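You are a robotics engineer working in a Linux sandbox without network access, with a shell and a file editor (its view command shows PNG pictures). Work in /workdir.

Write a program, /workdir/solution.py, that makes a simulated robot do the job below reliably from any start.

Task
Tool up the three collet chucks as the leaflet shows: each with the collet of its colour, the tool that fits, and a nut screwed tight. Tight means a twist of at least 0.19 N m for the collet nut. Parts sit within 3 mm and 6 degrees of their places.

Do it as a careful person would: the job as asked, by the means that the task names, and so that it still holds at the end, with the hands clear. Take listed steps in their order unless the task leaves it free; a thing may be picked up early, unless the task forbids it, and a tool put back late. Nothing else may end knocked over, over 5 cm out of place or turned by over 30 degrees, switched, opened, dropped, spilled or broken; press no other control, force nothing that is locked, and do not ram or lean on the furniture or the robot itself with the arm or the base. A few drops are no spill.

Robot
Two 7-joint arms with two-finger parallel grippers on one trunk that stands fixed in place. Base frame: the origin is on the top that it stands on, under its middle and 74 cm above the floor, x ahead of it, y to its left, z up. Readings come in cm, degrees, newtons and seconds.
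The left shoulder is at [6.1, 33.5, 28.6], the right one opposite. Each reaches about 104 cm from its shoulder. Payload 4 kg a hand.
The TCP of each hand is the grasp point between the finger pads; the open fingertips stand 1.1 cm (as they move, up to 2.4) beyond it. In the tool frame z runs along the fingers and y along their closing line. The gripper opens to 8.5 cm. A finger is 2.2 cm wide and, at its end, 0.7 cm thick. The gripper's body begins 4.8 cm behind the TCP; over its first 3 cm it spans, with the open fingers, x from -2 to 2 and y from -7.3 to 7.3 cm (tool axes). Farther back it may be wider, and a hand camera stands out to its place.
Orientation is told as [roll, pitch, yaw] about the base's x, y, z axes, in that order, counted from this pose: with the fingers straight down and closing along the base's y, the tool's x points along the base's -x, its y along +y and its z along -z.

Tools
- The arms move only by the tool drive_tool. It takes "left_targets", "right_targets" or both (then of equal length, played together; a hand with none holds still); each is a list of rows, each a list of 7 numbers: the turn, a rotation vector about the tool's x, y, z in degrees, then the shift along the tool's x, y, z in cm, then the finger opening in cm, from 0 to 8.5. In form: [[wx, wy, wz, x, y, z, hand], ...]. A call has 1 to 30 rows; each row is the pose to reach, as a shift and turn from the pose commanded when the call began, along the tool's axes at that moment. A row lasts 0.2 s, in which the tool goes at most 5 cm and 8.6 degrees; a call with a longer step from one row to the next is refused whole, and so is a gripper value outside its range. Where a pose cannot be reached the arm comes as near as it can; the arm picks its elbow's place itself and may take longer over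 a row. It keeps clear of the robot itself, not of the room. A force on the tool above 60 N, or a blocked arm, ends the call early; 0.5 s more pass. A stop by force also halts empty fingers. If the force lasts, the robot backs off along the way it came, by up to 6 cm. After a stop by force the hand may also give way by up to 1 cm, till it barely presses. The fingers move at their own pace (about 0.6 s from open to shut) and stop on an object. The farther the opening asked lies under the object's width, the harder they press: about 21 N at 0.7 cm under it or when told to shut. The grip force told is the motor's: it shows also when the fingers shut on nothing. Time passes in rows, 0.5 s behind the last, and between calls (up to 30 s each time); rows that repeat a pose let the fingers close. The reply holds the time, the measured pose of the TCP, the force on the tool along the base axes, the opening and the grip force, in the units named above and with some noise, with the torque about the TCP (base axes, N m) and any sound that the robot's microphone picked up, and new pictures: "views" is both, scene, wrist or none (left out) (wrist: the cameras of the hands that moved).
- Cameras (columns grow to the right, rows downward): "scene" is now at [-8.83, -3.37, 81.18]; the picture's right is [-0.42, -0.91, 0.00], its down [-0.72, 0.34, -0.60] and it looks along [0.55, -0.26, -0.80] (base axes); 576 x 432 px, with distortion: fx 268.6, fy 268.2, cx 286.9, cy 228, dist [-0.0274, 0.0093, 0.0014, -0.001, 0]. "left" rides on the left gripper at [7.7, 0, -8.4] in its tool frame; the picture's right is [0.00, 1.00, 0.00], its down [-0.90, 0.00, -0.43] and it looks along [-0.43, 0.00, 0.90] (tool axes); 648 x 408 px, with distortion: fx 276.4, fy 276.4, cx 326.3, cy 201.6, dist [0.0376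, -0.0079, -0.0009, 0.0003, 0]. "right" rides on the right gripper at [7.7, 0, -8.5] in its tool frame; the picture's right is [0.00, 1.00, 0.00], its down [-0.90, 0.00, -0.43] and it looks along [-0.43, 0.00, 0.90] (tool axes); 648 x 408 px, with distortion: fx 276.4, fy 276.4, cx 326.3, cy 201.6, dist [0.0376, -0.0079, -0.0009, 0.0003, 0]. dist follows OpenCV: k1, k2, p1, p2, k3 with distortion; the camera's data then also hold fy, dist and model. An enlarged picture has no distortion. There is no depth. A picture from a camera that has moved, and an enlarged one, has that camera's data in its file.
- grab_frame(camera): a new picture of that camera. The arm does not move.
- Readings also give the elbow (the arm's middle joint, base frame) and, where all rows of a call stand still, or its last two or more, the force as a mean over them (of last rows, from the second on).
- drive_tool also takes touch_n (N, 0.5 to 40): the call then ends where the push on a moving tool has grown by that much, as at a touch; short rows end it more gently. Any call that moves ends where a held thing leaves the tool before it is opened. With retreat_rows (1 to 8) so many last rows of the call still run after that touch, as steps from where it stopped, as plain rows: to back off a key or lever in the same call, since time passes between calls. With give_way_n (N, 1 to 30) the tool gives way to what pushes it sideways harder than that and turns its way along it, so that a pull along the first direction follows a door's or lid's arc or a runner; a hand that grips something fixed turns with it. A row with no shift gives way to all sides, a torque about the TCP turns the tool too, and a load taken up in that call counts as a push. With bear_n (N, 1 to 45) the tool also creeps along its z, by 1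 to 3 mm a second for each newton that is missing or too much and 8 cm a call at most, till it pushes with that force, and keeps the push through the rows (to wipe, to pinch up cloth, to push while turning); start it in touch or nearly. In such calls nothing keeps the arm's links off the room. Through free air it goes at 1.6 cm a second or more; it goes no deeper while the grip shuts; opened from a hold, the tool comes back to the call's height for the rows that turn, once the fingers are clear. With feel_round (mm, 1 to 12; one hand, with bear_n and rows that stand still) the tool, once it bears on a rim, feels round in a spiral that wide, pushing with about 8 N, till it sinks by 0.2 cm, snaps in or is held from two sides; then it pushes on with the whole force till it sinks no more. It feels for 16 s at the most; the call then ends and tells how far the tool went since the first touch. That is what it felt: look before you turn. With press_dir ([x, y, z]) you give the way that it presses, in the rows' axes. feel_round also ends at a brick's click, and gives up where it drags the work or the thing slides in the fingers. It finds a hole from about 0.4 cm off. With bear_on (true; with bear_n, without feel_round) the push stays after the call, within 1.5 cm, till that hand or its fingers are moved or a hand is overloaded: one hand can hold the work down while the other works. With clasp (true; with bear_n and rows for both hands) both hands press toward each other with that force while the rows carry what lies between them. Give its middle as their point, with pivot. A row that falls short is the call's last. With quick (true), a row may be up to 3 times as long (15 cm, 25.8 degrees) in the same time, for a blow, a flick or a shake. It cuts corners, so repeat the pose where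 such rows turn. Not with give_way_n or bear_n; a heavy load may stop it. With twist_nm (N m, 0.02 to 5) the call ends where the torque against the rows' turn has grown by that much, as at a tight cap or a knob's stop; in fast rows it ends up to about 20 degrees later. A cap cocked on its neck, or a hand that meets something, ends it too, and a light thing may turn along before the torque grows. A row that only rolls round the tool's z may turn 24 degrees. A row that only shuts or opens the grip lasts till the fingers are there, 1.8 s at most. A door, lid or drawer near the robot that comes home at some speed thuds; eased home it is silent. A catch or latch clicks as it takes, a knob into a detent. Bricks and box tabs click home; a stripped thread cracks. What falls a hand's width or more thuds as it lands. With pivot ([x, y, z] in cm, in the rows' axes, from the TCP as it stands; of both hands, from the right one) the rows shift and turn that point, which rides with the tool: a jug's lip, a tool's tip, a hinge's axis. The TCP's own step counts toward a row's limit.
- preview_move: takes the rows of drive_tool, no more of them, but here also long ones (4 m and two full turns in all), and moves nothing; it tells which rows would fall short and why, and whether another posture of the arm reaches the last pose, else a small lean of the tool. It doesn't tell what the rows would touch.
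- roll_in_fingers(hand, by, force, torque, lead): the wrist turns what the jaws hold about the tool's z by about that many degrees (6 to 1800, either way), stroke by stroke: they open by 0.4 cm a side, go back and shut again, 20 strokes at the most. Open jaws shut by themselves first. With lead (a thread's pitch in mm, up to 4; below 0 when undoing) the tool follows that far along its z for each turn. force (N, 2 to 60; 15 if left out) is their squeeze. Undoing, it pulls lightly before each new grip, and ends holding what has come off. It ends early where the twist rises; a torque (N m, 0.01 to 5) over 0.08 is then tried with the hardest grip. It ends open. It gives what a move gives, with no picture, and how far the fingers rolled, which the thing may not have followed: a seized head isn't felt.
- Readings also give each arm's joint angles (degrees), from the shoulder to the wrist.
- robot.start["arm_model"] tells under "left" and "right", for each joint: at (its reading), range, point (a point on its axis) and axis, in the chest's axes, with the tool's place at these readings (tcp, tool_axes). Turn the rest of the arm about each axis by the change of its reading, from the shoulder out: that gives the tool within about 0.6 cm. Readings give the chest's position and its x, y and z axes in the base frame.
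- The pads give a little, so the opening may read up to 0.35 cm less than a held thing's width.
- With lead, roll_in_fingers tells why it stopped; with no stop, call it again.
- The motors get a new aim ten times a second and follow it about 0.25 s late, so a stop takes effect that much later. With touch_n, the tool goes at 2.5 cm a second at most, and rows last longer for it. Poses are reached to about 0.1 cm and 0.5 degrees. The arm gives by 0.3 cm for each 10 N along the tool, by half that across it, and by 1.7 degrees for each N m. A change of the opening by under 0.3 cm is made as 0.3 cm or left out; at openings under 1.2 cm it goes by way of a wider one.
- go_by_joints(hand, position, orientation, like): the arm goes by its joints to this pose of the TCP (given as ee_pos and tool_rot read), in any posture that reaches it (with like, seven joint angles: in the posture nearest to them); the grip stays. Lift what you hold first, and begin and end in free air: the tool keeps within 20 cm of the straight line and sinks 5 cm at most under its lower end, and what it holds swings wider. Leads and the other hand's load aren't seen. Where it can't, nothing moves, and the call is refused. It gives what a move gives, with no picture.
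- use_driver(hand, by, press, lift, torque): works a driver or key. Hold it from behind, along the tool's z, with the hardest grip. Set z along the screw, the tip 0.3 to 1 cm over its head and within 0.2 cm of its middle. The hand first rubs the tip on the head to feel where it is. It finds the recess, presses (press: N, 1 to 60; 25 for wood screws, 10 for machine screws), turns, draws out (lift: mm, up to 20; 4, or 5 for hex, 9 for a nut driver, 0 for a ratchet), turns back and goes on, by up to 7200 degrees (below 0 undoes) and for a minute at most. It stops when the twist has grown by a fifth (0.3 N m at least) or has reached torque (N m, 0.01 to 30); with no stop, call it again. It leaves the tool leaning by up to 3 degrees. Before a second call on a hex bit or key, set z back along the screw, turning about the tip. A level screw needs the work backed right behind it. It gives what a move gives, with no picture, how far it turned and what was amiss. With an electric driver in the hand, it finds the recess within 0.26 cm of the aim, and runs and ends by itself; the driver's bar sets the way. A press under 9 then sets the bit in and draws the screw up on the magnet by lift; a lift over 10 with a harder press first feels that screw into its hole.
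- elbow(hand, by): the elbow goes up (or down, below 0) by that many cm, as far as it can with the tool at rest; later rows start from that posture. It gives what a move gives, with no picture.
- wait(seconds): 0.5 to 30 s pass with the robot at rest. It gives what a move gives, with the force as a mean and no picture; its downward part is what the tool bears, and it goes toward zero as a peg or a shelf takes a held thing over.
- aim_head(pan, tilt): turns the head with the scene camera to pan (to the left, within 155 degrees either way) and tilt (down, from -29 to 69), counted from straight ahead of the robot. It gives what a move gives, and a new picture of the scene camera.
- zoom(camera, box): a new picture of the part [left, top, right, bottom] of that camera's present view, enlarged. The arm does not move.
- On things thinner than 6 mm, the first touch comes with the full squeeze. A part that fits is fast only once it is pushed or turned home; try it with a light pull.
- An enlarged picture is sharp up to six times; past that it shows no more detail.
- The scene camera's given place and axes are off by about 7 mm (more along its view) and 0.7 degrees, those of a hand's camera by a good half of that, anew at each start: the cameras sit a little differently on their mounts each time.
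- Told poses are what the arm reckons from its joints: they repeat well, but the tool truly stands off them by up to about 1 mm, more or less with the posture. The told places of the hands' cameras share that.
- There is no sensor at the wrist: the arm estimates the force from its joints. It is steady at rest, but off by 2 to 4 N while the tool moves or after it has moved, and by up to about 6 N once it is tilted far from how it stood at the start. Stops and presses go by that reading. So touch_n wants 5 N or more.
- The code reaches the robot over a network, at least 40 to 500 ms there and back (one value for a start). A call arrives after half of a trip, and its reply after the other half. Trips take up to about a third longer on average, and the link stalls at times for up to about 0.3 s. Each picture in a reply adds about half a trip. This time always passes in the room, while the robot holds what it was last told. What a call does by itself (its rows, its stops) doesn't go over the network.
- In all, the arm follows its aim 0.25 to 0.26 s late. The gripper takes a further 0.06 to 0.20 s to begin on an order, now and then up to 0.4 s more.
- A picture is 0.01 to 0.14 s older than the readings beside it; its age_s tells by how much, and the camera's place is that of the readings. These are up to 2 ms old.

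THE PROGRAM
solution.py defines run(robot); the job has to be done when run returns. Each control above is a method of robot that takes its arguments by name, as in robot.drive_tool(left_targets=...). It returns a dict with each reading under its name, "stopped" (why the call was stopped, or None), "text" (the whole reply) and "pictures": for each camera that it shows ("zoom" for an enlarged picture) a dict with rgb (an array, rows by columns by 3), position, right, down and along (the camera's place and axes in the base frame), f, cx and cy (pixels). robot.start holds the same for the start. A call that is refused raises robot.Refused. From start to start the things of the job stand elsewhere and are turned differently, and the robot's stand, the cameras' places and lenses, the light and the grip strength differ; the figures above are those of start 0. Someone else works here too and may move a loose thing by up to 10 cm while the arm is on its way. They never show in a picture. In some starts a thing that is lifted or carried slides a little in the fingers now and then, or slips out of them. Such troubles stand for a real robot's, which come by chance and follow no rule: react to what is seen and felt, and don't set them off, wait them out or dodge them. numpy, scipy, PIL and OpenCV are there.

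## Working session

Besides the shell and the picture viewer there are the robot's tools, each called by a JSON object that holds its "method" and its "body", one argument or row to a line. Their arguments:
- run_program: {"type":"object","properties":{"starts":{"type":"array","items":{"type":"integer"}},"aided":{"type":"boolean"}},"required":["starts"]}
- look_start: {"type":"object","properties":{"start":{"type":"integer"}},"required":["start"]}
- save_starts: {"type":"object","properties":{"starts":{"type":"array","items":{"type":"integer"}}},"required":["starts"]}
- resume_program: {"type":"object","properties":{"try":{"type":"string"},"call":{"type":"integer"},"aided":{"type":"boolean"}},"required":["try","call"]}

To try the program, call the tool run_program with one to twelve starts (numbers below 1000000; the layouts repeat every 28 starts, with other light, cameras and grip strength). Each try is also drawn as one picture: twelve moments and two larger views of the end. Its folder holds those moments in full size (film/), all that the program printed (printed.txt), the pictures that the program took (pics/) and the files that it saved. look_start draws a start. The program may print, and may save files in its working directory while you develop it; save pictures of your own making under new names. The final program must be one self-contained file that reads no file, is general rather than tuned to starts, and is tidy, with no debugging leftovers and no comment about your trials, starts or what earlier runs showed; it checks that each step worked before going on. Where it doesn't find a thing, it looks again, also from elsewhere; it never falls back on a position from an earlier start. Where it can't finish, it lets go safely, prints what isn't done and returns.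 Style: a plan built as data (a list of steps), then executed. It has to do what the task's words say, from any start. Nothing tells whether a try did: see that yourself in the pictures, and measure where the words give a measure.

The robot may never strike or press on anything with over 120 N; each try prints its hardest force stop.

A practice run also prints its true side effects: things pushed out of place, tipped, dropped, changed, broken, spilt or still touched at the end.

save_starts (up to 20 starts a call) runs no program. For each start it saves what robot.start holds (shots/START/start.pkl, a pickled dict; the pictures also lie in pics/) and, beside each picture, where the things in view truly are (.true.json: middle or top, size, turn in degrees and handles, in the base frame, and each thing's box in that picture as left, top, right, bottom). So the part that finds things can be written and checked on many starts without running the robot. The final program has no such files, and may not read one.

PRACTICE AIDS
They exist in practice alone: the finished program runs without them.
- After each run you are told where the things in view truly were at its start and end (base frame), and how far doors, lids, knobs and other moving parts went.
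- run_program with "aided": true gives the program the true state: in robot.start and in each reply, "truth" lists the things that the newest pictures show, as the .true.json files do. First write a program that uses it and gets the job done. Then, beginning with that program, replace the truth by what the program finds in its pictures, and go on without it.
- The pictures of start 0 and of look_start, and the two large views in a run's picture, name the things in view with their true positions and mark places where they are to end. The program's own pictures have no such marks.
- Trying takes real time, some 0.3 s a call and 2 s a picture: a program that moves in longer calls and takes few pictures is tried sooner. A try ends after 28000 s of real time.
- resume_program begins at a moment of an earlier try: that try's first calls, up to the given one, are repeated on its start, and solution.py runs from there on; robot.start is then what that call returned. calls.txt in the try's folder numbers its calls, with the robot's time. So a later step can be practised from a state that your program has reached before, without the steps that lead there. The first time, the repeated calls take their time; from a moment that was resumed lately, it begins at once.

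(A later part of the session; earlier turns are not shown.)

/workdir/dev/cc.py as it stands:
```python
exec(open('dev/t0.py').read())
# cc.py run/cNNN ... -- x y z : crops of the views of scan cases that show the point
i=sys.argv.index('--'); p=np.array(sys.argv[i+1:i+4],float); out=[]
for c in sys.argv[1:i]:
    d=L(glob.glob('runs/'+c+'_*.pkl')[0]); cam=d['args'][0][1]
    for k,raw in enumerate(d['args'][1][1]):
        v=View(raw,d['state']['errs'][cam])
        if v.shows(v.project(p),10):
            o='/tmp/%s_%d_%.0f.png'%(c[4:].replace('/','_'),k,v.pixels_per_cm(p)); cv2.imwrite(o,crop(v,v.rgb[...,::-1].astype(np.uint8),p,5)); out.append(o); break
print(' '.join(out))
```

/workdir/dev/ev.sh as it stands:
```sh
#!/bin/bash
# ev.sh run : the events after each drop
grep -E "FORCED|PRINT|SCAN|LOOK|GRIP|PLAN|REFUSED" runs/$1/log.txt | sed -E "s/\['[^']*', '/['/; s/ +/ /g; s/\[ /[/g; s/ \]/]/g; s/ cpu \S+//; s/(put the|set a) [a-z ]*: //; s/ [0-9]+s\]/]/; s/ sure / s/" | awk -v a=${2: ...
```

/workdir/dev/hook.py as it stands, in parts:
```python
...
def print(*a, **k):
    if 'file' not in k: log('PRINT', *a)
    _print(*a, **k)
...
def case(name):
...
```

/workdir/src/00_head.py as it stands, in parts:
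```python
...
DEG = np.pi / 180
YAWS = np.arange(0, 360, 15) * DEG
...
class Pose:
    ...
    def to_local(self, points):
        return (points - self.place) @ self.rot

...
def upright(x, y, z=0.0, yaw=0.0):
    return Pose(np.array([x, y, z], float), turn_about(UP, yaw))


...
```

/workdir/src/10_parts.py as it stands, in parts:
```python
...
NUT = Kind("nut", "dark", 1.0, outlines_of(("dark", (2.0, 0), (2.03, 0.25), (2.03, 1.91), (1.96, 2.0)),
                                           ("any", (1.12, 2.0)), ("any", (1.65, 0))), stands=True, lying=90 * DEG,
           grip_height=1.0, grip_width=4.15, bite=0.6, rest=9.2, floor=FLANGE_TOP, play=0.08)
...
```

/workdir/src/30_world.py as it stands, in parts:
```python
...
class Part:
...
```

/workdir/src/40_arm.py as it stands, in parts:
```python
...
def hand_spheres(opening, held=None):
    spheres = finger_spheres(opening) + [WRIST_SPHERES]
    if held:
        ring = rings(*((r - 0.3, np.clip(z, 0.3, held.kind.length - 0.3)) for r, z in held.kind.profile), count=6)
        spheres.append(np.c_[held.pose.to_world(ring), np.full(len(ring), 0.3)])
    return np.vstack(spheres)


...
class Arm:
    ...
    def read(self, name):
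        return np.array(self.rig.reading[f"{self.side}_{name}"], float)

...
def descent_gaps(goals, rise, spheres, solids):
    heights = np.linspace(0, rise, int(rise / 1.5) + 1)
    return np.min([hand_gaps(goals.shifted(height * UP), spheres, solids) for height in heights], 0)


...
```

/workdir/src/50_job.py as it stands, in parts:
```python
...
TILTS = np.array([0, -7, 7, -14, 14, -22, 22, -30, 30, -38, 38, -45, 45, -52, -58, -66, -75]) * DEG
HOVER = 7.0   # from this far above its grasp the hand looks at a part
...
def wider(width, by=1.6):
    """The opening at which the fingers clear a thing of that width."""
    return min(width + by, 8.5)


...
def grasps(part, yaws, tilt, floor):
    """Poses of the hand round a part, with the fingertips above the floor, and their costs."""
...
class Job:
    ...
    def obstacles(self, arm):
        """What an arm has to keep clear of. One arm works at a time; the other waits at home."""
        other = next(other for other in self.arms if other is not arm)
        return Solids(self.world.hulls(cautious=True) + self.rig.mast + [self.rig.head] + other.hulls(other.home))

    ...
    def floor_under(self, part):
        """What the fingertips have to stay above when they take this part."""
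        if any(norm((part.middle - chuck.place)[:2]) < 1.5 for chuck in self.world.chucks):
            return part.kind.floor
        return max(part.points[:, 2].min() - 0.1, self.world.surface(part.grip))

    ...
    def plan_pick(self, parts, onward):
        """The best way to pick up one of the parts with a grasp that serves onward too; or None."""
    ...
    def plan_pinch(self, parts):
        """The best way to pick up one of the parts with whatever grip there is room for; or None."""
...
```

```bash
cd /workdir; W=150 dev/ev.sh 027_start69 520 700 | head -7; grep -E "PRINT|STEP" runs/027_start71/log.txt | awk '{n=substr($1,2)+0} n>=480' | cut -c1-100 | head -16; cat dev/t22.py | head -12
```

```text
[520] GRIP True nut [30.95 14.46 1.] sl0.0 ERR [-0.05 -0.04 0.] tilt 0 s0.57 [-0.26 -0. 2.67]
[521] FORCED DROP nut
[524] PRINT the nut slipped out of the fingers
[545] SCAN scene ['nut [31.73 14.41 1.] sl0.0 ERR [0.03 -0.09 0.] tilt 0'] missing []
[545] PLAN nut [20.5 -2.89 1.] sl0.0 ERR [0.1 0.01 0.] tilt 0 right cost 2.8 tilt 0
[550] LOOK True nut [20.36 -2.89 1.] sl0.0 ERR [-0.04 0.01 0.] tilt 0 s0.85
[554] GRIP True nut [20.36 -2.89 1.] sl0.0 ERR [-0.04 0.01 0.] tilt 0 s0.82 [0.03 0. 2.67]
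[485 1113s] PRINT set a nut on the green chuck: the nut slipped out of the fingers
[609 1390s] PRINT set a nut on the green chuck: no nut was found
[749 1700s] PRINT set a nut on the green chuck: no clear way for the right arm
[901 2069s] PRINT set a nut on the green chuck: no nut was found
[901 2069s] STEP 13 set a nut on the green chuck
[1037 2388s] PRINT set a nut on the green chuck: no nut was found
[1156 2655s] PRINT set a nut on the green chuck: no nut was found
[1275 2908s] PRINT set a nut on the green chuck: no nut was found
[1406 3214s] PRINT set a nut on the green chuck: no nut was found
[1406 3214s] STEP 17 take the hands away
[1407 3219s] PRINT Not done: set a nut on the green chuck; screw the nut of the green chuck tight
exec(open('dev/t21.py').read().split("if __name__")[0])
def found(run,n):
    f=[f for f in sorted(glob.glob(f'runs/{run}/c*_scan.pkl'),key=lambda f:int(f.split('/c')[1].split('_')[0])) if int(f.split('/c')[1].split('_')[0])<=n][-1]
    d=case(f); j=d['job']; cam=d['args'][0][1]; S=j.hiders(cam); new=[]
    views=[View(p,j.rig.mount_errors[cam]) for k,p in d['pics']]+[View(p,j.rig.mount_errors[cam]) for p in d['args'][1][1]]
    for kind in j.missing():
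        g=surest(recognise(v,kind,s,j.world,S) for v in views for s in patches(v,kind,kind.mark,j.world,S))
        if g.sure>SURE: j.world.loose.append(g.part); new.append(g.part)
    return f,d,j,new
if __name__=='__main__':
  for run,n in (('016_start14',76),('016_start16',533),('016_start16',841),('016_start18',94),('016_start21',257)):
    f,d,j,new=found(run,n)
```

```bash
cd /workdir; python3 - <<'E'
import cv2,glob
a=[cv2.imread(sorted(glob.glob(f'/workdir/runs/027_start{s}/film/*'))[-1]) for s in (69,71)]
print(sorted(glob.glob('/workdir/runs/027_start69/film/*'))[-3:],[x.shape for x in a])
cv2.imwrite('/tmp/m.jpg',cv2.hconcat([cv2.resize(x,(800,int(800*x.shape[0]/x.shape[1]))) for x in a]))
E
```

```text
['/workdir/runs/027_start69/film/09_1053s.png', '/workdir/runs/027_start69/film/10_1305s.png', '/workdir/runs/027_start69/film/11_1456s.png'] [(400, 640, 3), (400, 640, 3)]
```

View /tmp/m.jpg

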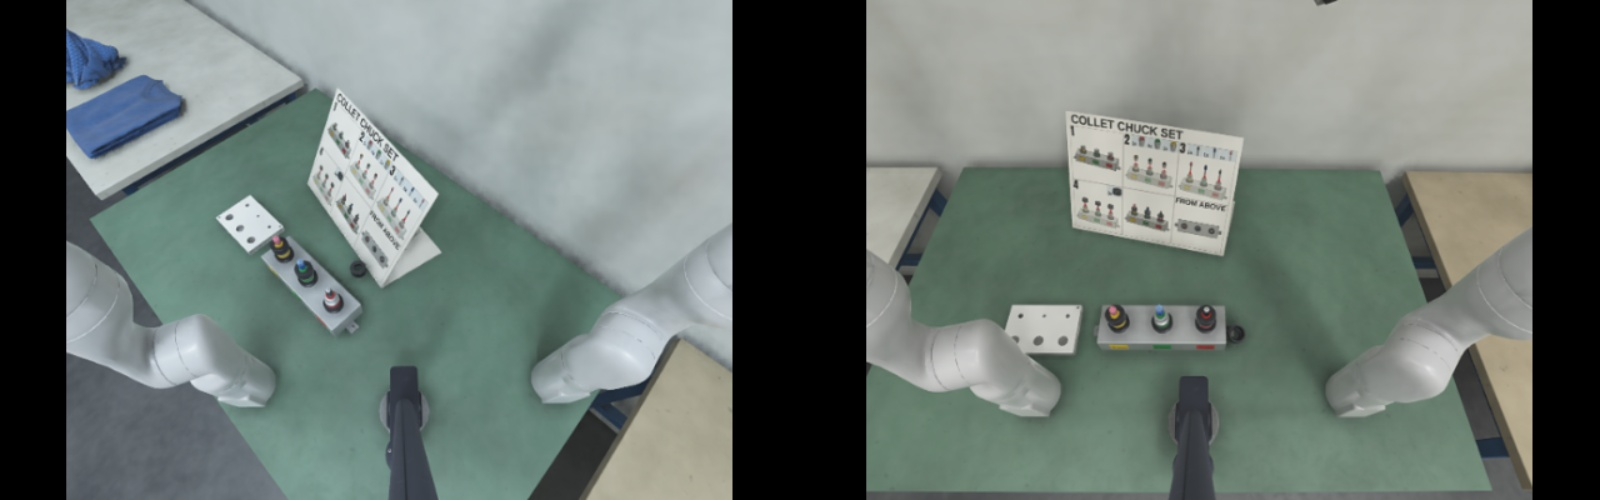

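```bash
cd /workdir; cat > dev/t27.py <<'E'
exec(open('dev/t21.py').read().split("if __name__")[0])
def byn(run,what): return sorted(glob.glob(f'runs/{run}/c*_{what}.pkl'),key=lambda f:int(f.split('/c')[1].split('_')[0]))
def blockers(j,part,opening,tilts=TILTS):
    names=['bench','wall','leaflet','stand','block']
    for arm in j.arms[:1]:
        S=j.obstacles(arm); rows=[]
        for tilt in tilts:
            goals,costs=grasps(part,YAWS,tilt,j.floor_under(part)); g=descent_gaps(goals,HOVER,hand_spheres(opening),S)
            for i in range(len(YAWS)): rows.append((g[i].min(),round(tilt/DEG),round(YAWS[i]/DEG),int(g[i].argmin()),round(costs[i],1)))
        for r in sorted(rows,reverse=True)[:8]: print('%.2f'%r[0],r[1:])
if __name__=='__main__':
    d=case(byn('027_start69','scan')[-1]); j=d['job']; print([(t['centre'],t['tilt']) for t in d['truth'] if 'nut' in t['name']], j.world.loose, j.world.leaflet.to_local(np.array([34.5,11.2,0])), j.world.block.to_local(np.array([34.5,11.2,0])))
    part=Part(NUT,upright(34.5,11.2,0)); j.world.loose=[]
    blockers(j,part,wider(NUT.grip_width))
    j.world.loose=[part]; print(j.plan_pick([part],j.restings), j.plan_pinch([part]))
E
python3 dev/t27.py; W=150 dev/ev.sh 027_start69 555 700 | head -8;  python3 dev/cc.py 027_start71/c{500,505,508,514,517,520,523,526,529,532,535,538,541,544,547} -- 18.9 -9.5 1.5 2>&1 | tail -1 | cut -c1-200; ls runs/027_start71/c5*scan*
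```

```text
[([31.0, 14.5, 1.0], 0), ([21.3, -1.3, 1.0], 0), ([4.7, -15.4, 1.0], 0), ([21.3, -1.3, 8.0], 0), ([20.4, -2.9, 8.0], 0), ([20.4, -2.9, 1.0], 0), ([4.7, -15.4, 8.0], 0), ([4.9, -7.4, 15.9], 0), ([36.4, 29.3, 17.1], 0), ([36.4, 29.2, 15.1], 0), ([36.4, 29.3, 9.6], 0), ([31.0, 14.6, 8.0], 0), ([31.7, 14.4, 7.9], 0), ([31.7, 14.4, 1.0], 0), ([20.5, -2.9, 19.0], 0), ([29.7, 22.6, 17.1], 0), ([29.6, 22.5, 15.1], 0), ([29.7, 22.6, 9.6], 0), ([32.8, 13.3, 7.9], 13), ([34.7, 12.6, 1.0], 0), ([34.5, 11.2, 1.0], 0)] [] [13.7  -0.91  0.  ] [ -4.64 -11.46   0.  ]
-0.61 (-22, 120, 2, np.float64(1.0))
-0.88 (0, 300, 2, np.float64(0.0))
-1.00 (-14, 120, 2, np.float64(0.4))
-1.04 (-30, 135, 2, np.float64(1.5))
-1.15 (-22, 135, 2, np.float64(1.0))
-1.26 (14, 315, 2, np.float64(0.4))
-1.26 (-14, 135, 2, np.float64(0.4))
-1.31 (-22, 105, 2, np.float64(1.0))
None None
[575] PLAN nut [31.73 14.41 1.] sl0.0 ERR [0.03 -0.09 0.] tilt 0 right cost 6.1 tilt 14
[579] LOOK True nut [31.74 14.41 1.] sl0.0 ERR [0.04 -0.09 0.] tilt 0 s0.82
[583] GRIP True nut [31.74 14.41 1.] sl0.0 ERR [0.04 0.01 0.] tilt 0 s0.69 [-0.22 0. 2.76]
[584] FORCED DROP nut
[587] PRINT the nut slipped out of the fingers
[605] SCAN scene ['nut [34.72 12.58 1.] sl0.0 ERR [0.02 -0.02 0.] tilt 0'] missing []
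[605] PLAN nut [34.72 12.58 1.] sl0.0 ERR [0.02 -0.02 0.] tilt 0 right ROUGH 3.8 cost 8.7 tilt 7
[608] LOOK True nut [34.67 12.52 1.] sl0.0 ERR [-0.03 -0.08 0.] tilt 0 s0.83
IndexError: list index out of range
runs/027_start71/c500_scan.pkl
runs/027_start71/c504_scan.pkl
runs/027_start71/c508_scan.pkl
runs/027_start71/c513_scan.pkl
runs/027_start71/c518_scan.pkl
runs/027_start71/c521_scan.pkl
runs/027_start71/c523_scan.pkl
runs/027_start71/c528_scan.pkl
runs/027_start71/c531_scan.pkl
runs/027_start71/c535_scan.pkl
runs/027_start71/c538_scan.pkl
runs/027_start71/c543_scan.pkl
runs/027_start71/c547_scan.pkl
runs/027_start71/c563_scan.pkl
runs/027_start71/c567_scan.pkl
runs/027_start71/c570_scan.pkl
runs/027_start71/c572_scan.pkl
runs/027_start71/c575_scan.pkl
runs/027_start71/c579_scan.pkl
runs/027_start71/c582_scan.pkl
runs/027_start71/c587_scan.pkl
runs/027_start71/c590_scan.pkl
runs/027_start71/c593_scan.pkl
runs/027_start71/c596_scan.pkl
runs/027_start71/c599_scan.pkl
```

```bash
cd /workdir; ls; wc -l src/*; cat dev/build.sh; cat dev/sub.py; ls dev; ls -d */ | head -50
```

```text
__pycache__
dev
pics
runs
shots
solution.py
src
start0
  172 src/00_head.py
  104 src/10_parts.py
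  254 src/20_vision.py
  279 src/30_world.py
  376 src/40_arm.py
  638 src/50_job.py
   52 src/60_plan.py
 1875 total
#!/bin/bash
# usage: build.sh final | build.sh [python lines appended after the hook]
cd /workdir
if [ "$1" = final ]; then cat src/*.py > solution.py; else cat src/*.py dev/hook.py > solution.py; echo "$1" >> solution.py; fi
python3 -m py_compile solution.py && wc -l solution.py
def sub(f,a,b,n=1):
    s=open(f).read(); assert s.count(a)>=1,(f,a); s=s.replace(a,b) if n==0 else s.replace(a,b,n); open(f,'w').write(s)
def between(f,a,b,new):
    s=open(f).read(); i=s.index(a); j=s.index(b,i+1) if b else len(s); open(f,'w').write(s[:i]+new+s[j:])
H='src/00_head.py'; PA='src/10_parts.py'; V='src/20_vision.py'; W='src/30_world.py'; J='src/50_job.py'; A='src/40_arm.py'; P='src/60_plan.py'
build.sh
c1.py
cc.py
e1.py
e2.py
e3.py
e4.py
e5.py
err0.npy
ev.sh
find.py
held.py
hook.py
k0.py
kin0.py
lib0.py
mont.py
nut.py
r1.py
r2.py
rect.py
sl.py
slips.py
sub.py
t0.py
t1.py
t10.py
t11.py
t12.py
t13.py
t14.py
t15.py
t16.py
t17.py
t18.py
t19.py
t2.py
t20.py
t21.py
t22.py
t23.py
t24.py
t25.py
t26.py
t27.py
t3.py
t4.py
t5.py
t6.py
t7.py
t8.py
t9.py
v.sh
__pycache__/
dev/
pics/
runs/
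shots/
src/
start0/
```

```bash
cd /workdir; cat src/00_head.py src/10_parts.py
```

```text
"""Tool up three collet chucks: collets, then tools, then nuts screwed tight.

Lengths are in cm and angles in radians unless a name says degrees; places are in the base frame.
The head camera maps the bench, the hand cameras are calibrated on the chucks and measure every
part before it is taken, while it is held and after it is placed.
"""
from collections import namedtuple
from dataclasses import dataclass, field, replace
from functools import cached_property
from itertools import permutations, product

import cv2
import numpy as np
from scipy import ndimage
from scipy.optimize import least_squares
from scipy.sparse.csgraph import dijkstra
from scipy.spatial import ConvexHull
from scipy.spatial.transform import Rotation


class Trouble(Exception):
    """A step did not go as it should; the text tells what was seen or felt."""


class Slipped(Trouble):
    """A held part has left the fingers."""


# ---------------------------------------------------------------------------------- geometry

AHEAD, LEFT, UP = np.eye(3)
FINGERS_DOWN = np.diag([-1.0, 1.0, -1.0])
DEG = np.pi / 180
YAWS = np.arange(0, 360, 15) * DEG


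def norm(v):
    return np.linalg.norm(v, axis=-1)


def unit(v):
    return v / np.maximum(norm(v), 1e-9)[..., None]


def inverse(rot):
    return np.swapaxes(rot, -1, -2)


def apply(rot, v):
    return (rot @ np.asarray(v, float)[..., None])[..., 0]


def turn(vector):
    """Rotation matrices of rotation vectors."""
    vector = np.asarray(vector, float)
    return Rotation.from_rotvec(vector.reshape(-1, 3)).as_matrix().reshape(vector.shape[:-1] + (3, 3))


def turn_about(axis, angle):
    return turn(np.asarray(angle, float)[..., None] * axis)


def turn_vector(rot):
    return Rotation.from_matrix(rot.reshape(-1, 3, 3)).as_rotvec().reshape(rot.shape[:-2] + (3,))


def turn_between(a, b):
    """The smallest rotation that takes direction a to direction b."""
    across = np.cross(a, b)
    return turn_about(unit(across) if norm(across) > 1e-6 else LEFT, np.arctan2(norm(across), a @ b))


def slant(axis):
    """Angle between an axis and the vertical."""
    return np.arccos(np.clip(axis[..., 2], -1, 1))


def heading(direction):
    return np.arctan2(direction[1], direction[0])


def ramp(value, low, high):
    return np.clip((value - low) / (high - low), 0, 1)


def hand_rotation(yaw, tilt):
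    """Hand axes with a level closing line; a positive tilt lowers the camera's side."""
    return turn_about(UP, yaw) @ turn_about(LEFT, -np.asarray(tilt, float)) @ FINGERS_DOWN


def grid(*ranges):
    return np.stack(np.meshgrid(*ranges, indexing="ij"), -1).reshape(-1, len(ranges)).astype(float)


def rings(*circles, count=64):
    """Points on circles about the z axis, each given as (radius, height)."""
    angle = np.linspace(0, 2 * np.pi, count, endpoint=False)
    return np.vstack([np.stack([r * np.cos(angle), r * np.sin(angle), 0 * angle + z], -1) for r, z in circles])


def box_corners(size):
    return grid([-0.5, 0.5], [-0.5, 0.5], [0, 1]) * size


@dataclass
class Pose:
    place: np.ndarray
    rot: np.ndarray = field(default_factory=lambda: np.eye(3))

    @property
    def axis(self):
        return self.rot[..., 2]

    def to_world(self, points):
        return self.place + np.asarray(points, float) @ self.rot.T

    def to_local(self, points):
        return (points - self.place) @ self.rot

    def then(self, inner):
        return Pose(self.place + apply(self.rot, inner.place), self.rot @ inner.rot)

    def undone(self):
        return Pose(-apply(inverse(self.rot), self.place), inverse(self.rot))

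    def shifted(self, by):
        return Pose(self.place + by, self.rot)

    def __getitem__(self, index):
        return Pose(self.place[index], self.rot[index])


def upright(x, y, z=0.0, yaw=0.0):
    return Pose(np.array([x, y, z], float), turn_about(UP, yaw))


def hull(points, grown=0.0):
    """The planes that bound the convex hull of points, moved outward by grown."""
    return np.unique(ConvexHull(points).equations.round(5), axis=0) - [0, 0, 0, grown]


def hull_of_spheres(spheres):
    directions = unit(np.delete(grid([-1, 0, 1], [-1, 0, 1], [-1, 0, 1]), 13, 0))
    along = unit(spheres[-1, :3] - spheres[0, :3])
    normals = directions @ turn_between(UP, along).T
    return np.c_[normals, -np.max(spheres[:, :3] @ normals.T + spheres[:, 3:], 0)]


class Solids:
    """Convex bodies, each given by its bounding planes."""

    def __init__(self, hulls):
        self.planes = np.vstack(hulls).astype(np.float32)
        self.first = np.cumsum([0] + [len(planes) for planes in hulls[:-1]])

    def _heights(self, points):
        return np.asarray(points, np.float32) @ self.planes[:, :3].T + self.planes[:, 3]

    def distances(self, points):
        """From each point to each body; never more than the true distance."""
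        return np.maximum.reduceat(self._heights(points), self.first, -1)

    def hide(self, eye, points):
        """Whether a body stands between the eye and each point."""
        at_eye = self._heights(eye)
        fall = at_eye - self._heights(points) - 0.1
        share = at_eye / np.where(np.abs(fall) < 1e-6, 1e-6, fall)
        enter = np.maximum.reduceat(np.where(fall > -1e-6, share, 0), self.first, -1)
        leave = np.minimum.reduceat(np.where(fall > -1e-6, 1, share), self.first, -1)
        return np.any(np.maximum(enter, 0) < np.minimum(leave, 1), -1)


# ------------------------------------------------------------------------------- the parts

# An outline is the edge of the convex hull of its points. The cue names the picture in which the
# inside is brighter than the outside. Where the thing's own body hides it, it is not looked for.
Outline = namedtuple("Outline", "points cue body", defaults=(None,))


def outlines_of(*pieces):
    """The outlines of a body of revolution; each piece is a cue and then pairs of radius and height."""
    body = Solids([hull(rings(*profile, count=16)) for _, *profile in pieces if len(profile) > 1])
    return [Outline(rings(*profile), cue, body) for cue, *profile in pieces]


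FLANGE_TOP = 6.77
RIM_HEIGHT = 9.4
CAP_HEIGHT = 10.6
THREAD_LEAD_MM = 1.5

BLOCK_SIZE = np.array([28.0, 8.6, 5.0])
STAND_SIZE = np.array([17.0, 11.0, 1.8])
STAND_HOLE_FLOOR = 0.4
LEAN_IN_HOLE = 9 * DEG
LEAFLET_WIDTH, LEAFLET_DEPTH, LEAFLET_HEIGHT, LEAFLET_LEAN = 42.0, 19.3, 26.5, 15.0
LEAFLET_SHAPE = np.array([[x, y, z] for x in (-LEAFLET_WIDTH / 2, LEAFLET_WIDTH / 2) for y, z in (
    (0, 0), (0, 0.5), (LEAFLET_LEAN - 0.2, LEAFLET_HEIGHT), (LEAFLET_LEAN + 0.2, LEAFLET_HEIGHT), (LEAFLET_DEPTH, 0))])

# A chuck's place is the middle of the top of its dark flange.
CHUCK_ROW = grid([-9.5, 0, 9.5], [0], [FLANGE_TOP])
NOSE_PROFILE = ((1.62, 0), (1.62, RIM_HEIGHT - FLANGE_TOP))
FLANGE_PROFILE = ((2.19, 0), (2.29, -0.17), (2.29, -1.5), (2.25, BLOCK_SIZE[2] - FLANGE_TOP))
FLANGE = outlines_of(("dark", *FLANGE_PROFILE), ("any", *NOSE_PROFILE))[0]
BAND = rings((1.62, 0.38))


@dataclass(frozen=True, eq=False)
class Kind:
    """A body of revolution; heights count from its foot."""
    name: str
    mark: str           # the colour by which it is found ...
    mark_height: float  # ... and where that is
    outlines: list      # the first is that of the coloured piece
    stands: bool        # whether it can stand on its ends
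    lying: float        # slant of its axis when it lies on its side
    grip_height: float
    grip_width: float
    bite: float         # how far the fingertips reach past the grip height
    rest: float         # height of its foot when it has been set into a chuck
    floor: float        # what the fingertips stay above when they put it there
    play: float         # how far off the chuck's axis it may go in
    upturned: object = None  # the same kind with another mark, if the usual one is hidden when it is upside down

    @cached_property
    def profile(self):
        points = np.vstack([outline.points for outline in self.outlines])
        return np.unique(np.c_[norm(points[:, :2]), points[:, 2]].round(2), axis=0)

    @cached_property
    def fine_profile(self):
        heights = np.linspace(0, self.length, int(self.length / 0.25))
        return np.c_[np.interp(heights, *self.profile[np.argsort(self.profile[:, 1])].T[::-1]), heights]

    @property
    def radius(self):
        return self.profile[:, 0].max()

    @property
    def length(self):
        return self.profile[:, 1].max()


def collet(colour, bore_radius):
    cap = (colour, (0.964, 2.8), (0.964, 3.18), (0.82, 3.4))
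    cone = ("any", (0.89, 0), (1.255, 2.55), (1.255, 2.74), (0.964, 2.8))
    kind = Kind(f"{colour} collet", colour, 3.1, outlines_of(cap, cone), stands=True, lying=82 * DEG,
                grip_height=2.6, grip_width=2.5, bite=0.8, rest=7.2, floor=RIM_HEIGHT, play=0.15)
    foot = outlines_of(("any", (0.81, 0), (0.895, 0.085)), ("black", (bore_radius, 0)), cone, cap)
    return replace(kind, upturned=replace(kind, mark="pale", mark_height=0.0, outlines=foot))


def tool(name, mark, shank_radius, head, *nose):
    shank = ("any", (shank_radius - 0.04, 0), (shank_radius, 0.04), (shank_radius, 4.5))
    radius = max(head[1:])[0]
    return Kind(name, mark, 5.4, outlines_of(head, shank, *nose), stands=False,
                lying=np.pi / 2 - (radius - shank_radius) / 4.6,
                grip_height=5.25, grip_width=2 * radius, bite=0.7, rest=6.6, floor=CAP_HEIGHT, play=0.05)


# A nut is set on the start of the thread, and goes down to NUT_SEAT when it is screwed on.
NUT = Kind("nut", "dark", 1.0, outlines_of(("dark", (2.0, 0), (2.03, 0.25), (2.03, 1.91), (1.96, 2.0)),
                                           ("any", (1.12, 2.0)), ("any", (1.65, 0))), stands=True, lying=90 * DEG,
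           grip_height=1.0, grip_width=4.15, bite=0.6, rest=9.2, floor=FLANGE_TOP, play=0.08)
NUT_SEAT = 8.6

# What the leaflet shows: by the colour of the chuck, its collet and the tool whose shank fits that.
COLLETS = {"yellow": collet("yellow", 0.3), "green": collet("green", 0.4), "red": collet("red", 0.5)}
TOOLS = {
    "yellow": tool("grinding point", "pink", 0.29, ("pink", (0.67, 4.5), (0.73, 4.62), (0.73, 6.2), (0.25, 6.97))),
    "green": tool("deburring brush", "blue", 0.39, ("blue", (0.45, 4.35), (0.73, 4.63), (0.73, 6.0), (0.65, 6.95))),
    "red": tool("edge finder", "dark", 0.49, ("black", (0.62, 4.4), (0.68, 4.43), (0.68, 5.96), (0.62, 6.0)),
                ("bright", (0.48, 6.01)), ("any", (0.48, 6.0), (0.48, 6.44)), ("any", (0.195, 6.44), (0.195, 7.0))),
}
KINDS = [*COLLETS.values(), *TOOLS.values(), NUT]
```

```bash
cd /workdir; cat src/20_vision.py
```

```text
# ---------------------------------------------------------------------------------- vision

def told_pose(picture):
    axes = np.array([picture["right"], picture["down"], picture["along"]], float).T
    return Pose(np.array(picture["position"], float), Rotation.from_matrix(axes).as_matrix())


class Camera:
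    """A pinhole at its told pose, which is corrected by the error of its mount as far as that is known."""

    def __init__(self, picture, told, mount_error):
        self.focal = np.array([picture["f"], picture.get("fy", picture["f"])], float)
        self.centre = np.array([picture["cx"], picture["cy"]], float)
        self.size = np.array(picture["rgb"].shape[1::-1])
        self.told = told
        self.correct(mount_error)

    def correct(self, mount_error):
        self.pose = self.told.then(Pose(mount_error[:3], turn(mount_error[3:])))

    def anchor(self, known, seen):
        """Move across the line of sight, so that what appeared to be at seen appears to be at known."""
        sight, off = unit(known - self.pose.place), known - seen
        self.pose = self.pose.shifted(off - sight * (sight @ off))

    def project(self, points):
        local = self.pose.to_local(points)
        return self.centre + self.focal * local[..., :2] / np.maximum(local[..., 2:], 0.5)

    def shows(self, pixels, border=0):
        return np.all((pixels >= border) & (pixels <= self.size - 1 - border), -1)

    def pixels_per_cm(self, points):
        return self.focal[0] / np.maximum(norm(points - self.pose.place), 1.0)

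    def at_height(self, point, z):
        """Where the line of sight through a point has that height."""
        sight = point - self.pose.place
        return point + sight * (z - point[2]) / min(sight[2], -1e-3)


class View(Camera):
    """One picture, without distortion."""

    def __init__(self, picture, mount_error):
        super().__init__(picture, told_pose(picture), mount_error)
        rgb = np.ascontiguousarray(picture["rgb"])
        if picture.get("dist") is not None:
            lens = np.diag([*self.focal, 1.0])
            lens[:2, 2] = self.centre
            maps = cv2.initUndistortRectifyMap(lens, np.array(picture["dist"], float), None, lens,
                                               rgb.shape[1::-1], cv2.CV_32FC1)
            rgb = cv2.remap(rgb, *maps, cv2.INTER_LINEAR, borderMode=cv2.BORDER_REPLICATE)
        self.rgb = cv2.GaussianBlur(rgb.astype(np.float32), (0, 0), 1.0)
        self.layers = {}

    def layer(self, name):
        if name not in self.layers:
            make = self._membership if name.startswith("is ") else self._cue
            self.layers[name] = np.asarray(make(name), np.float32)
        return self.layers[name]

    def _cue(self, name):
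        """A picture that steps by about one at the edge of a thing."""
        r, g, b = np.moveaxis(self.rgb, -1, 0)
        return {"yellow": lambda: (np.minimum(r, g) - b) / 70,
                "green": lambda: (g - r) / 45,
                "red": lambda: (r - g) / 70,
                "pink": lambda: (r - g) / 55,
                "blue": lambda: (b - r) / 55,
                "dark": lambda: (r + b - 2.5 * g) / 40,
                "black": lambda: self.layer("grey") - np.maximum(r, g) / 70,
                "bright": lambda: np.maximum(r, g) / 50,
                "plain": lambda: (r + b - 2 * g) / 25,
                "grey": lambda: ramp(np.log((g + 6) ** 2 / (r + 6) / (b + 6)), 0.4, 0),
                "any": lambda: np.dstack([self.rgb / 45, self.layer("grey")])}[name]()

    def _membership(self, name):
        """From zero to one, how well each pixel fits a colour."""
        r, g, b = np.moveaxis(self.rgb, -1, 0)
        over_red, over_blue = np.log((g + 6) / (r + 6)), np.log((g + 6) / (b + 6))
        green, cool = over_red + over_blue, over_red - over_blue
        tinted = ramp(np.abs(cool), 0.35, 0.5)
        bench = ramp(green, 0.13, 0.21) * ramp(green, 0.7, 0.55) * (1 - tinted)
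        light = g / (np.median(g[bench > 0.5]) if np.mean(bench > 0.5) > 0.03 else 115.0)
        dark = ramp(light, 0.5, 0.38)
        return {"is bench": lambda: bench * (1 - dark),
                "is dark": lambda: (np.maximum(dark, ramp(green, 0.14, 0.06) * ramp(light, 0.85, 0.65))
                                    * (1 - tinted) * ramp(green, 0.7, 0.55) * ramp(green, -0.4, -0.25)),
                "is pale": lambda: ramp(green, 0.2, 0.12) * ramp(np.abs(cool), 0.35, 0.25) * ramp(light, 0.6, 0.9),
                "is yellow": lambda: (ramp(over_blue, 0.35, 0.55) * ramp(over_red, 0.12, 0.04)
                                      * ramp(over_red, -0.55, -0.4)),
                "is green": lambda: ramp(green, 0.48, 0.66) * ramp(over_red, 0.25, 0.35) * ramp(over_blue, 0.12, 0.2),
                "is red": lambda: ramp(over_red, -0.25, -0.45) * ramp(over_blue, 0.4, 0.3),
                "is pink": lambda: (ramp(over_red, -0.18, -0.3) * ramp(over_red, -0.9, -0.7)
                                    * ramp(over_blue, 0.12, 0.02)),
                "is blue": lambda: ramp(cool, 0.22, 0.34) * ramp(over_blue, -0.05, -0.13)}[name]()

    def sample(self, name, pixels):
        """A layer at pixels of any shape: the nearest value for many, interpolated for few."""
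        layer = self.layer(name)
        if not 0 < pixels.size < 40000:
            column, row = np.moveaxis(np.clip(np.rint(pixels), 0, self.size - 1).astype(np.int32), -1, 0)
            return layer[row, column]
        values = cv2.remap(layer, pixels.reshape(1, -1, 2).astype(np.float32), None, cv2.INTER_LINEAR,
                           borderMode=cv2.BORDER_REPLICATE)
        return values.reshape(pixels.shape[:-1] + layer.shape[2:])

    def silhouette(self, points):
        """The convex hull of points in the picture: its corners' indices and pixels, its sides' normals."""
        pixels = self.project(points)
        index = cv2.convexHull(pixels.astype(np.float32), returnPoints=False)[:, 0]
        corners = pixels[index]
        side = np.roll(corners, -1, 0) - corners
        normals = unit(np.stack([side[:, 1], -side[:, 0]], -1))
        return index, corners, normals * np.sign(np.sum(normals * (corners - corners.mean(0))))


def trace(view, outline, pose, solids, spacing=0.1):
    """Visible points of an outline, about spacing cm apart: in its own frame, as pixels, and their normals."""
    index, corners, normals = view.silhouette(pose.to_world(outline.points))
    length = norm(np.roll(corners, -1, 0) - corners)
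    ends = np.cumsum(length)
    count = int(np.clip(ends[-1] / view.pixels_per_cm(pose.to_world(outline.points[0])) / spacing, 4, 200))
    along = (np.arange(count) + 0.5) / count * ends[-1]
    side = np.searchsorted(ends, along)
    share = ((ends[side] - along) / np.maximum(length[side], 1e-9))[:, None]
    points = share * outline.points[index][side] + (1 - share) * outline.points[np.roll(index, -1)][side]
    pixels = view.project(pose.to_world(points))
    visible = view.shows(pixels, 3) & ~solids.hide(view.pose.place, pose.to_world(points))
    if outline.body:
        visible &= ~outline.body.hide(pose.to_local(view.pose.place), points)
    return points[visible], pixels[visible], normals[side][visible]


def contrast(view, cue, pixels, normals, gap):
    """How much the cue falls across an edge, from gap pixels inside to gap pixels outside."""
    step = view.sample(cue, pixels - gap * normals) - view.sample(cue, pixels + gap * normals)
    return 0.6 * np.tanh(norm(step[..., :3])) + np.maximum(step[..., 3], 0) if cue == "any" else step


def find_edges(view, cue, pixels, normals, reach):
    """Along each normal, the offset of the clearest edge within reach, and its strength."""
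    offsets = np.linspace(-reach, reach, 25)
    places = pixels[:, None] + offsets[:, None] * normals[:, None]
    strength = contrast(view, cue, places, normals[:, None], max(1.5, reach / 8))
    rows = np.arange(len(pixels))
    peak = (strength[:, 1:-1] >= strength[:, :-2]) & (strength[:, 1:-1] > strength[:, 2:])
    rank = peak * np.tanh(2 * strength[:, 1:-1]) * (1 - 0.5 * np.abs(offsets[1:-1]) / reach)
    best = 1 + np.argmax(rank, 1)
    before, top, after = (strength[rows, best + k] for k in (-1, 0, 1))
    between = np.clip(0.5 * (before - after) / np.minimum(before - 2 * top + after, -1e-6), -1, 1)
    return offsets[best] + between * (offsets[1] - offsets[0]), np.where(rank.max(1) > 0, top, 0)


def slide(views, outlines, pose, shifts, solids, gap=0.12):
    """The best of the shifts for laying the outlines on edges: the length (cm) that it explains, and the pose."""
    middle, spacing = pose.to_world(outlines[0].points.mean(0)), 0.2
    score = np.zeros(len(shifts))
    for view, outline in product(views, outlines):
        moves = view.project(middle + shifts) - view.project(middle)
        _, pixels, normals = trace(view, outline, pose, solids, spacing)
        step = contrast(view, outline.cue, pixels + moves[:, None], normals, max(1.5, gap * view.pixels_per_cm(middle)))
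        score += np.sum(np.tanh(1.5 * step) - 0.2, 1) * spacing
    return score.max(), pose.shifted(shifts[np.argmax(score)])


def level_shifts(reach, step=0.12):
    steps = np.arange(-reach, reach + step / 2, step)
    shifts = grid(steps, steps, [0])
    return shifts[norm(shifts) <= reach + step / 2]


def fit(views, outlines, pose, spread, solids, reach=0.25, axes=np.eye(3)):
    """Lay outlines on the pictures' edges, which are sought up to reach (cm) away.

    spread tells how far the pose may be off: three shifts along the axes and three turns about them.
    Returns the pose and, for each outline, how many of its points were found and how many are visible.
    """
    spread = np.asarray(spread, float)
    pivot = outlines[0].points.mean(0)
    first, change = pose, np.zeros(6)

    def moved(by):
        shift, spin = (by * spread).reshape(2, 3) @ axes.T
        rot = turn(spin) @ first.rot
        return Pose(first.to_world(pivot) + shift - rot @ pivot, rot)

    for narrowing in (1, 0.6, 0.3, 0, 0):
        nudged = [moved(change + 1e-3 * step) for step in np.eye(6)]
        rows = []
        for view, (number, outline) in product(views, enumerate(outlines)):
            window = max(4.0, max(narrowing * reach, 0.1) * view.pixels_per_cm(pose.to_world(pivot)))
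            points, pixels, normals = trace(view, outline, pose, solids)
            offset, strength = find_edges(view, outline.cue, pixels, normals, window)
            slopes = np.sum(([view.project(p.to_world(points)) for p in nudged] - pixels) * normals, -1).T / 1e-3
            rows.append((slopes * 4 / window, offset * 4 / window, ramp(strength, 0.06, 0.25), 0 * offset + number))
        slopes, gaps, weights, owners = map(np.concatenate, zip(*rows))
        step = np.zeros(6)
        for tolerance in (6, 3, 2, 1.5):
            trust = weights / (1 + ((gaps - slopes @ step) / tolerance) ** 2) ** 2 / 6
            step = np.linalg.solve(slopes.T * trust @ slopes + np.eye(6), slopes.T * trust @ gaps - change)
        change = change + step
        pose = moved(change)
    found = (weights > 0.5) & (np.abs(gaps - slopes @ step) < 1.8)
    return pose, *(np.bincount(owners[chosen].astype(int), minlength=len(outlines)) for chosen in (found, ...))


def match_template(view, template, places, facing=None):
    """The score and level pose at which a template's points best meet the colours that they ask for.

    facing is a point that has to lie in front of it, on the side of its -y.
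    """
    def best_of(places, yaws):
        scores = np.zeros((len(yaws), len(places)))
        for score, rot in zip(scores, turn_about(UP, yaws)):
            for layer, points in template:
                pixels = view.project(places[:, None] + points @ rot.T)
                score += np.mean(view.sample(layer, pixels) * view.shows(pixels), 1) / len(template)
            if facing is not None:
                score *= (facing - places) @ rot[:, 1] < 0
        i, j = np.unravel_index(np.argmax(scores), scores.shape)
        return scores[i, j], places[j], yaws[i]

    _, place, yaw = best_of(places, np.arange(0, 360, 6) * DEG)
    score, place, yaw = best_of(place + level_shifts(2.5, 0.25), yaw + np.arange(-6, 7) * DEG)
    return score, upright(*place, yaw)


def border(size, margin, height, count=7):
    """Points along a rectangle that lies margin outside one of that size."""
    x, y = size[:2] / 2 + margin
    return np.vstack([grid(np.linspace(-x, x, count), [-y, y], [height]), grid([-x, x], [-y / 2, 0, y / 2], [height])])


def leaflet_face(across, up):
    """Points of the leaflet's face, by their shares of its half width and of its height."""
    return grid(across, up) @ [[LEAFLET_WIDTH / 2, 0, 0], [0, LEAFLET_LEAN, LEAFLET_HEIGHT]]


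BLOCK_TEMPLATE = [
    ("is pale", border(BLOCK_SIZE, -0.9, BLOCK_SIZE[2])),
    ("is dark", (CHUCK_ROW[:, None] + rings((2.0, -0.7), count=8)).reshape(-1, 3)),
    ("is bench", border(BLOCK_SIZE, 2.0, BLOCK_SIZE[2] / 2))]
STAND_TEMPLATE = [
    ("is pale", np.vstack([border(STAND_SIZE, -0.9, STAND_SIZE[2]), grid([-3, 3], [-3, 0, 3], [STAND_SIZE[2]])])),
    ("is bench", border(STAND_SIZE, 1.4, STAND_SIZE[2] / 2))]
LEAFLET_TEMPLATE = [
    ("is pale", leaflet_face(np.linspace(-0.94, 0.94, 9), [0.07])),
    ("is pale", leaflet_face([-0.94, 0, 0.94], [0.25, 0.5, 0.75, 0.92])),
    ("is bench", grid(np.linspace(-0.5, 0.5, 9) * LEAFLET_WIDTH, [-1.8], [0])),
    ("is bench", grid([-LEAFLET_WIDTH / 2 - 2, LEAFLET_WIDTH / 2 + 2], [0, 1.5, 3], [0]))]
```

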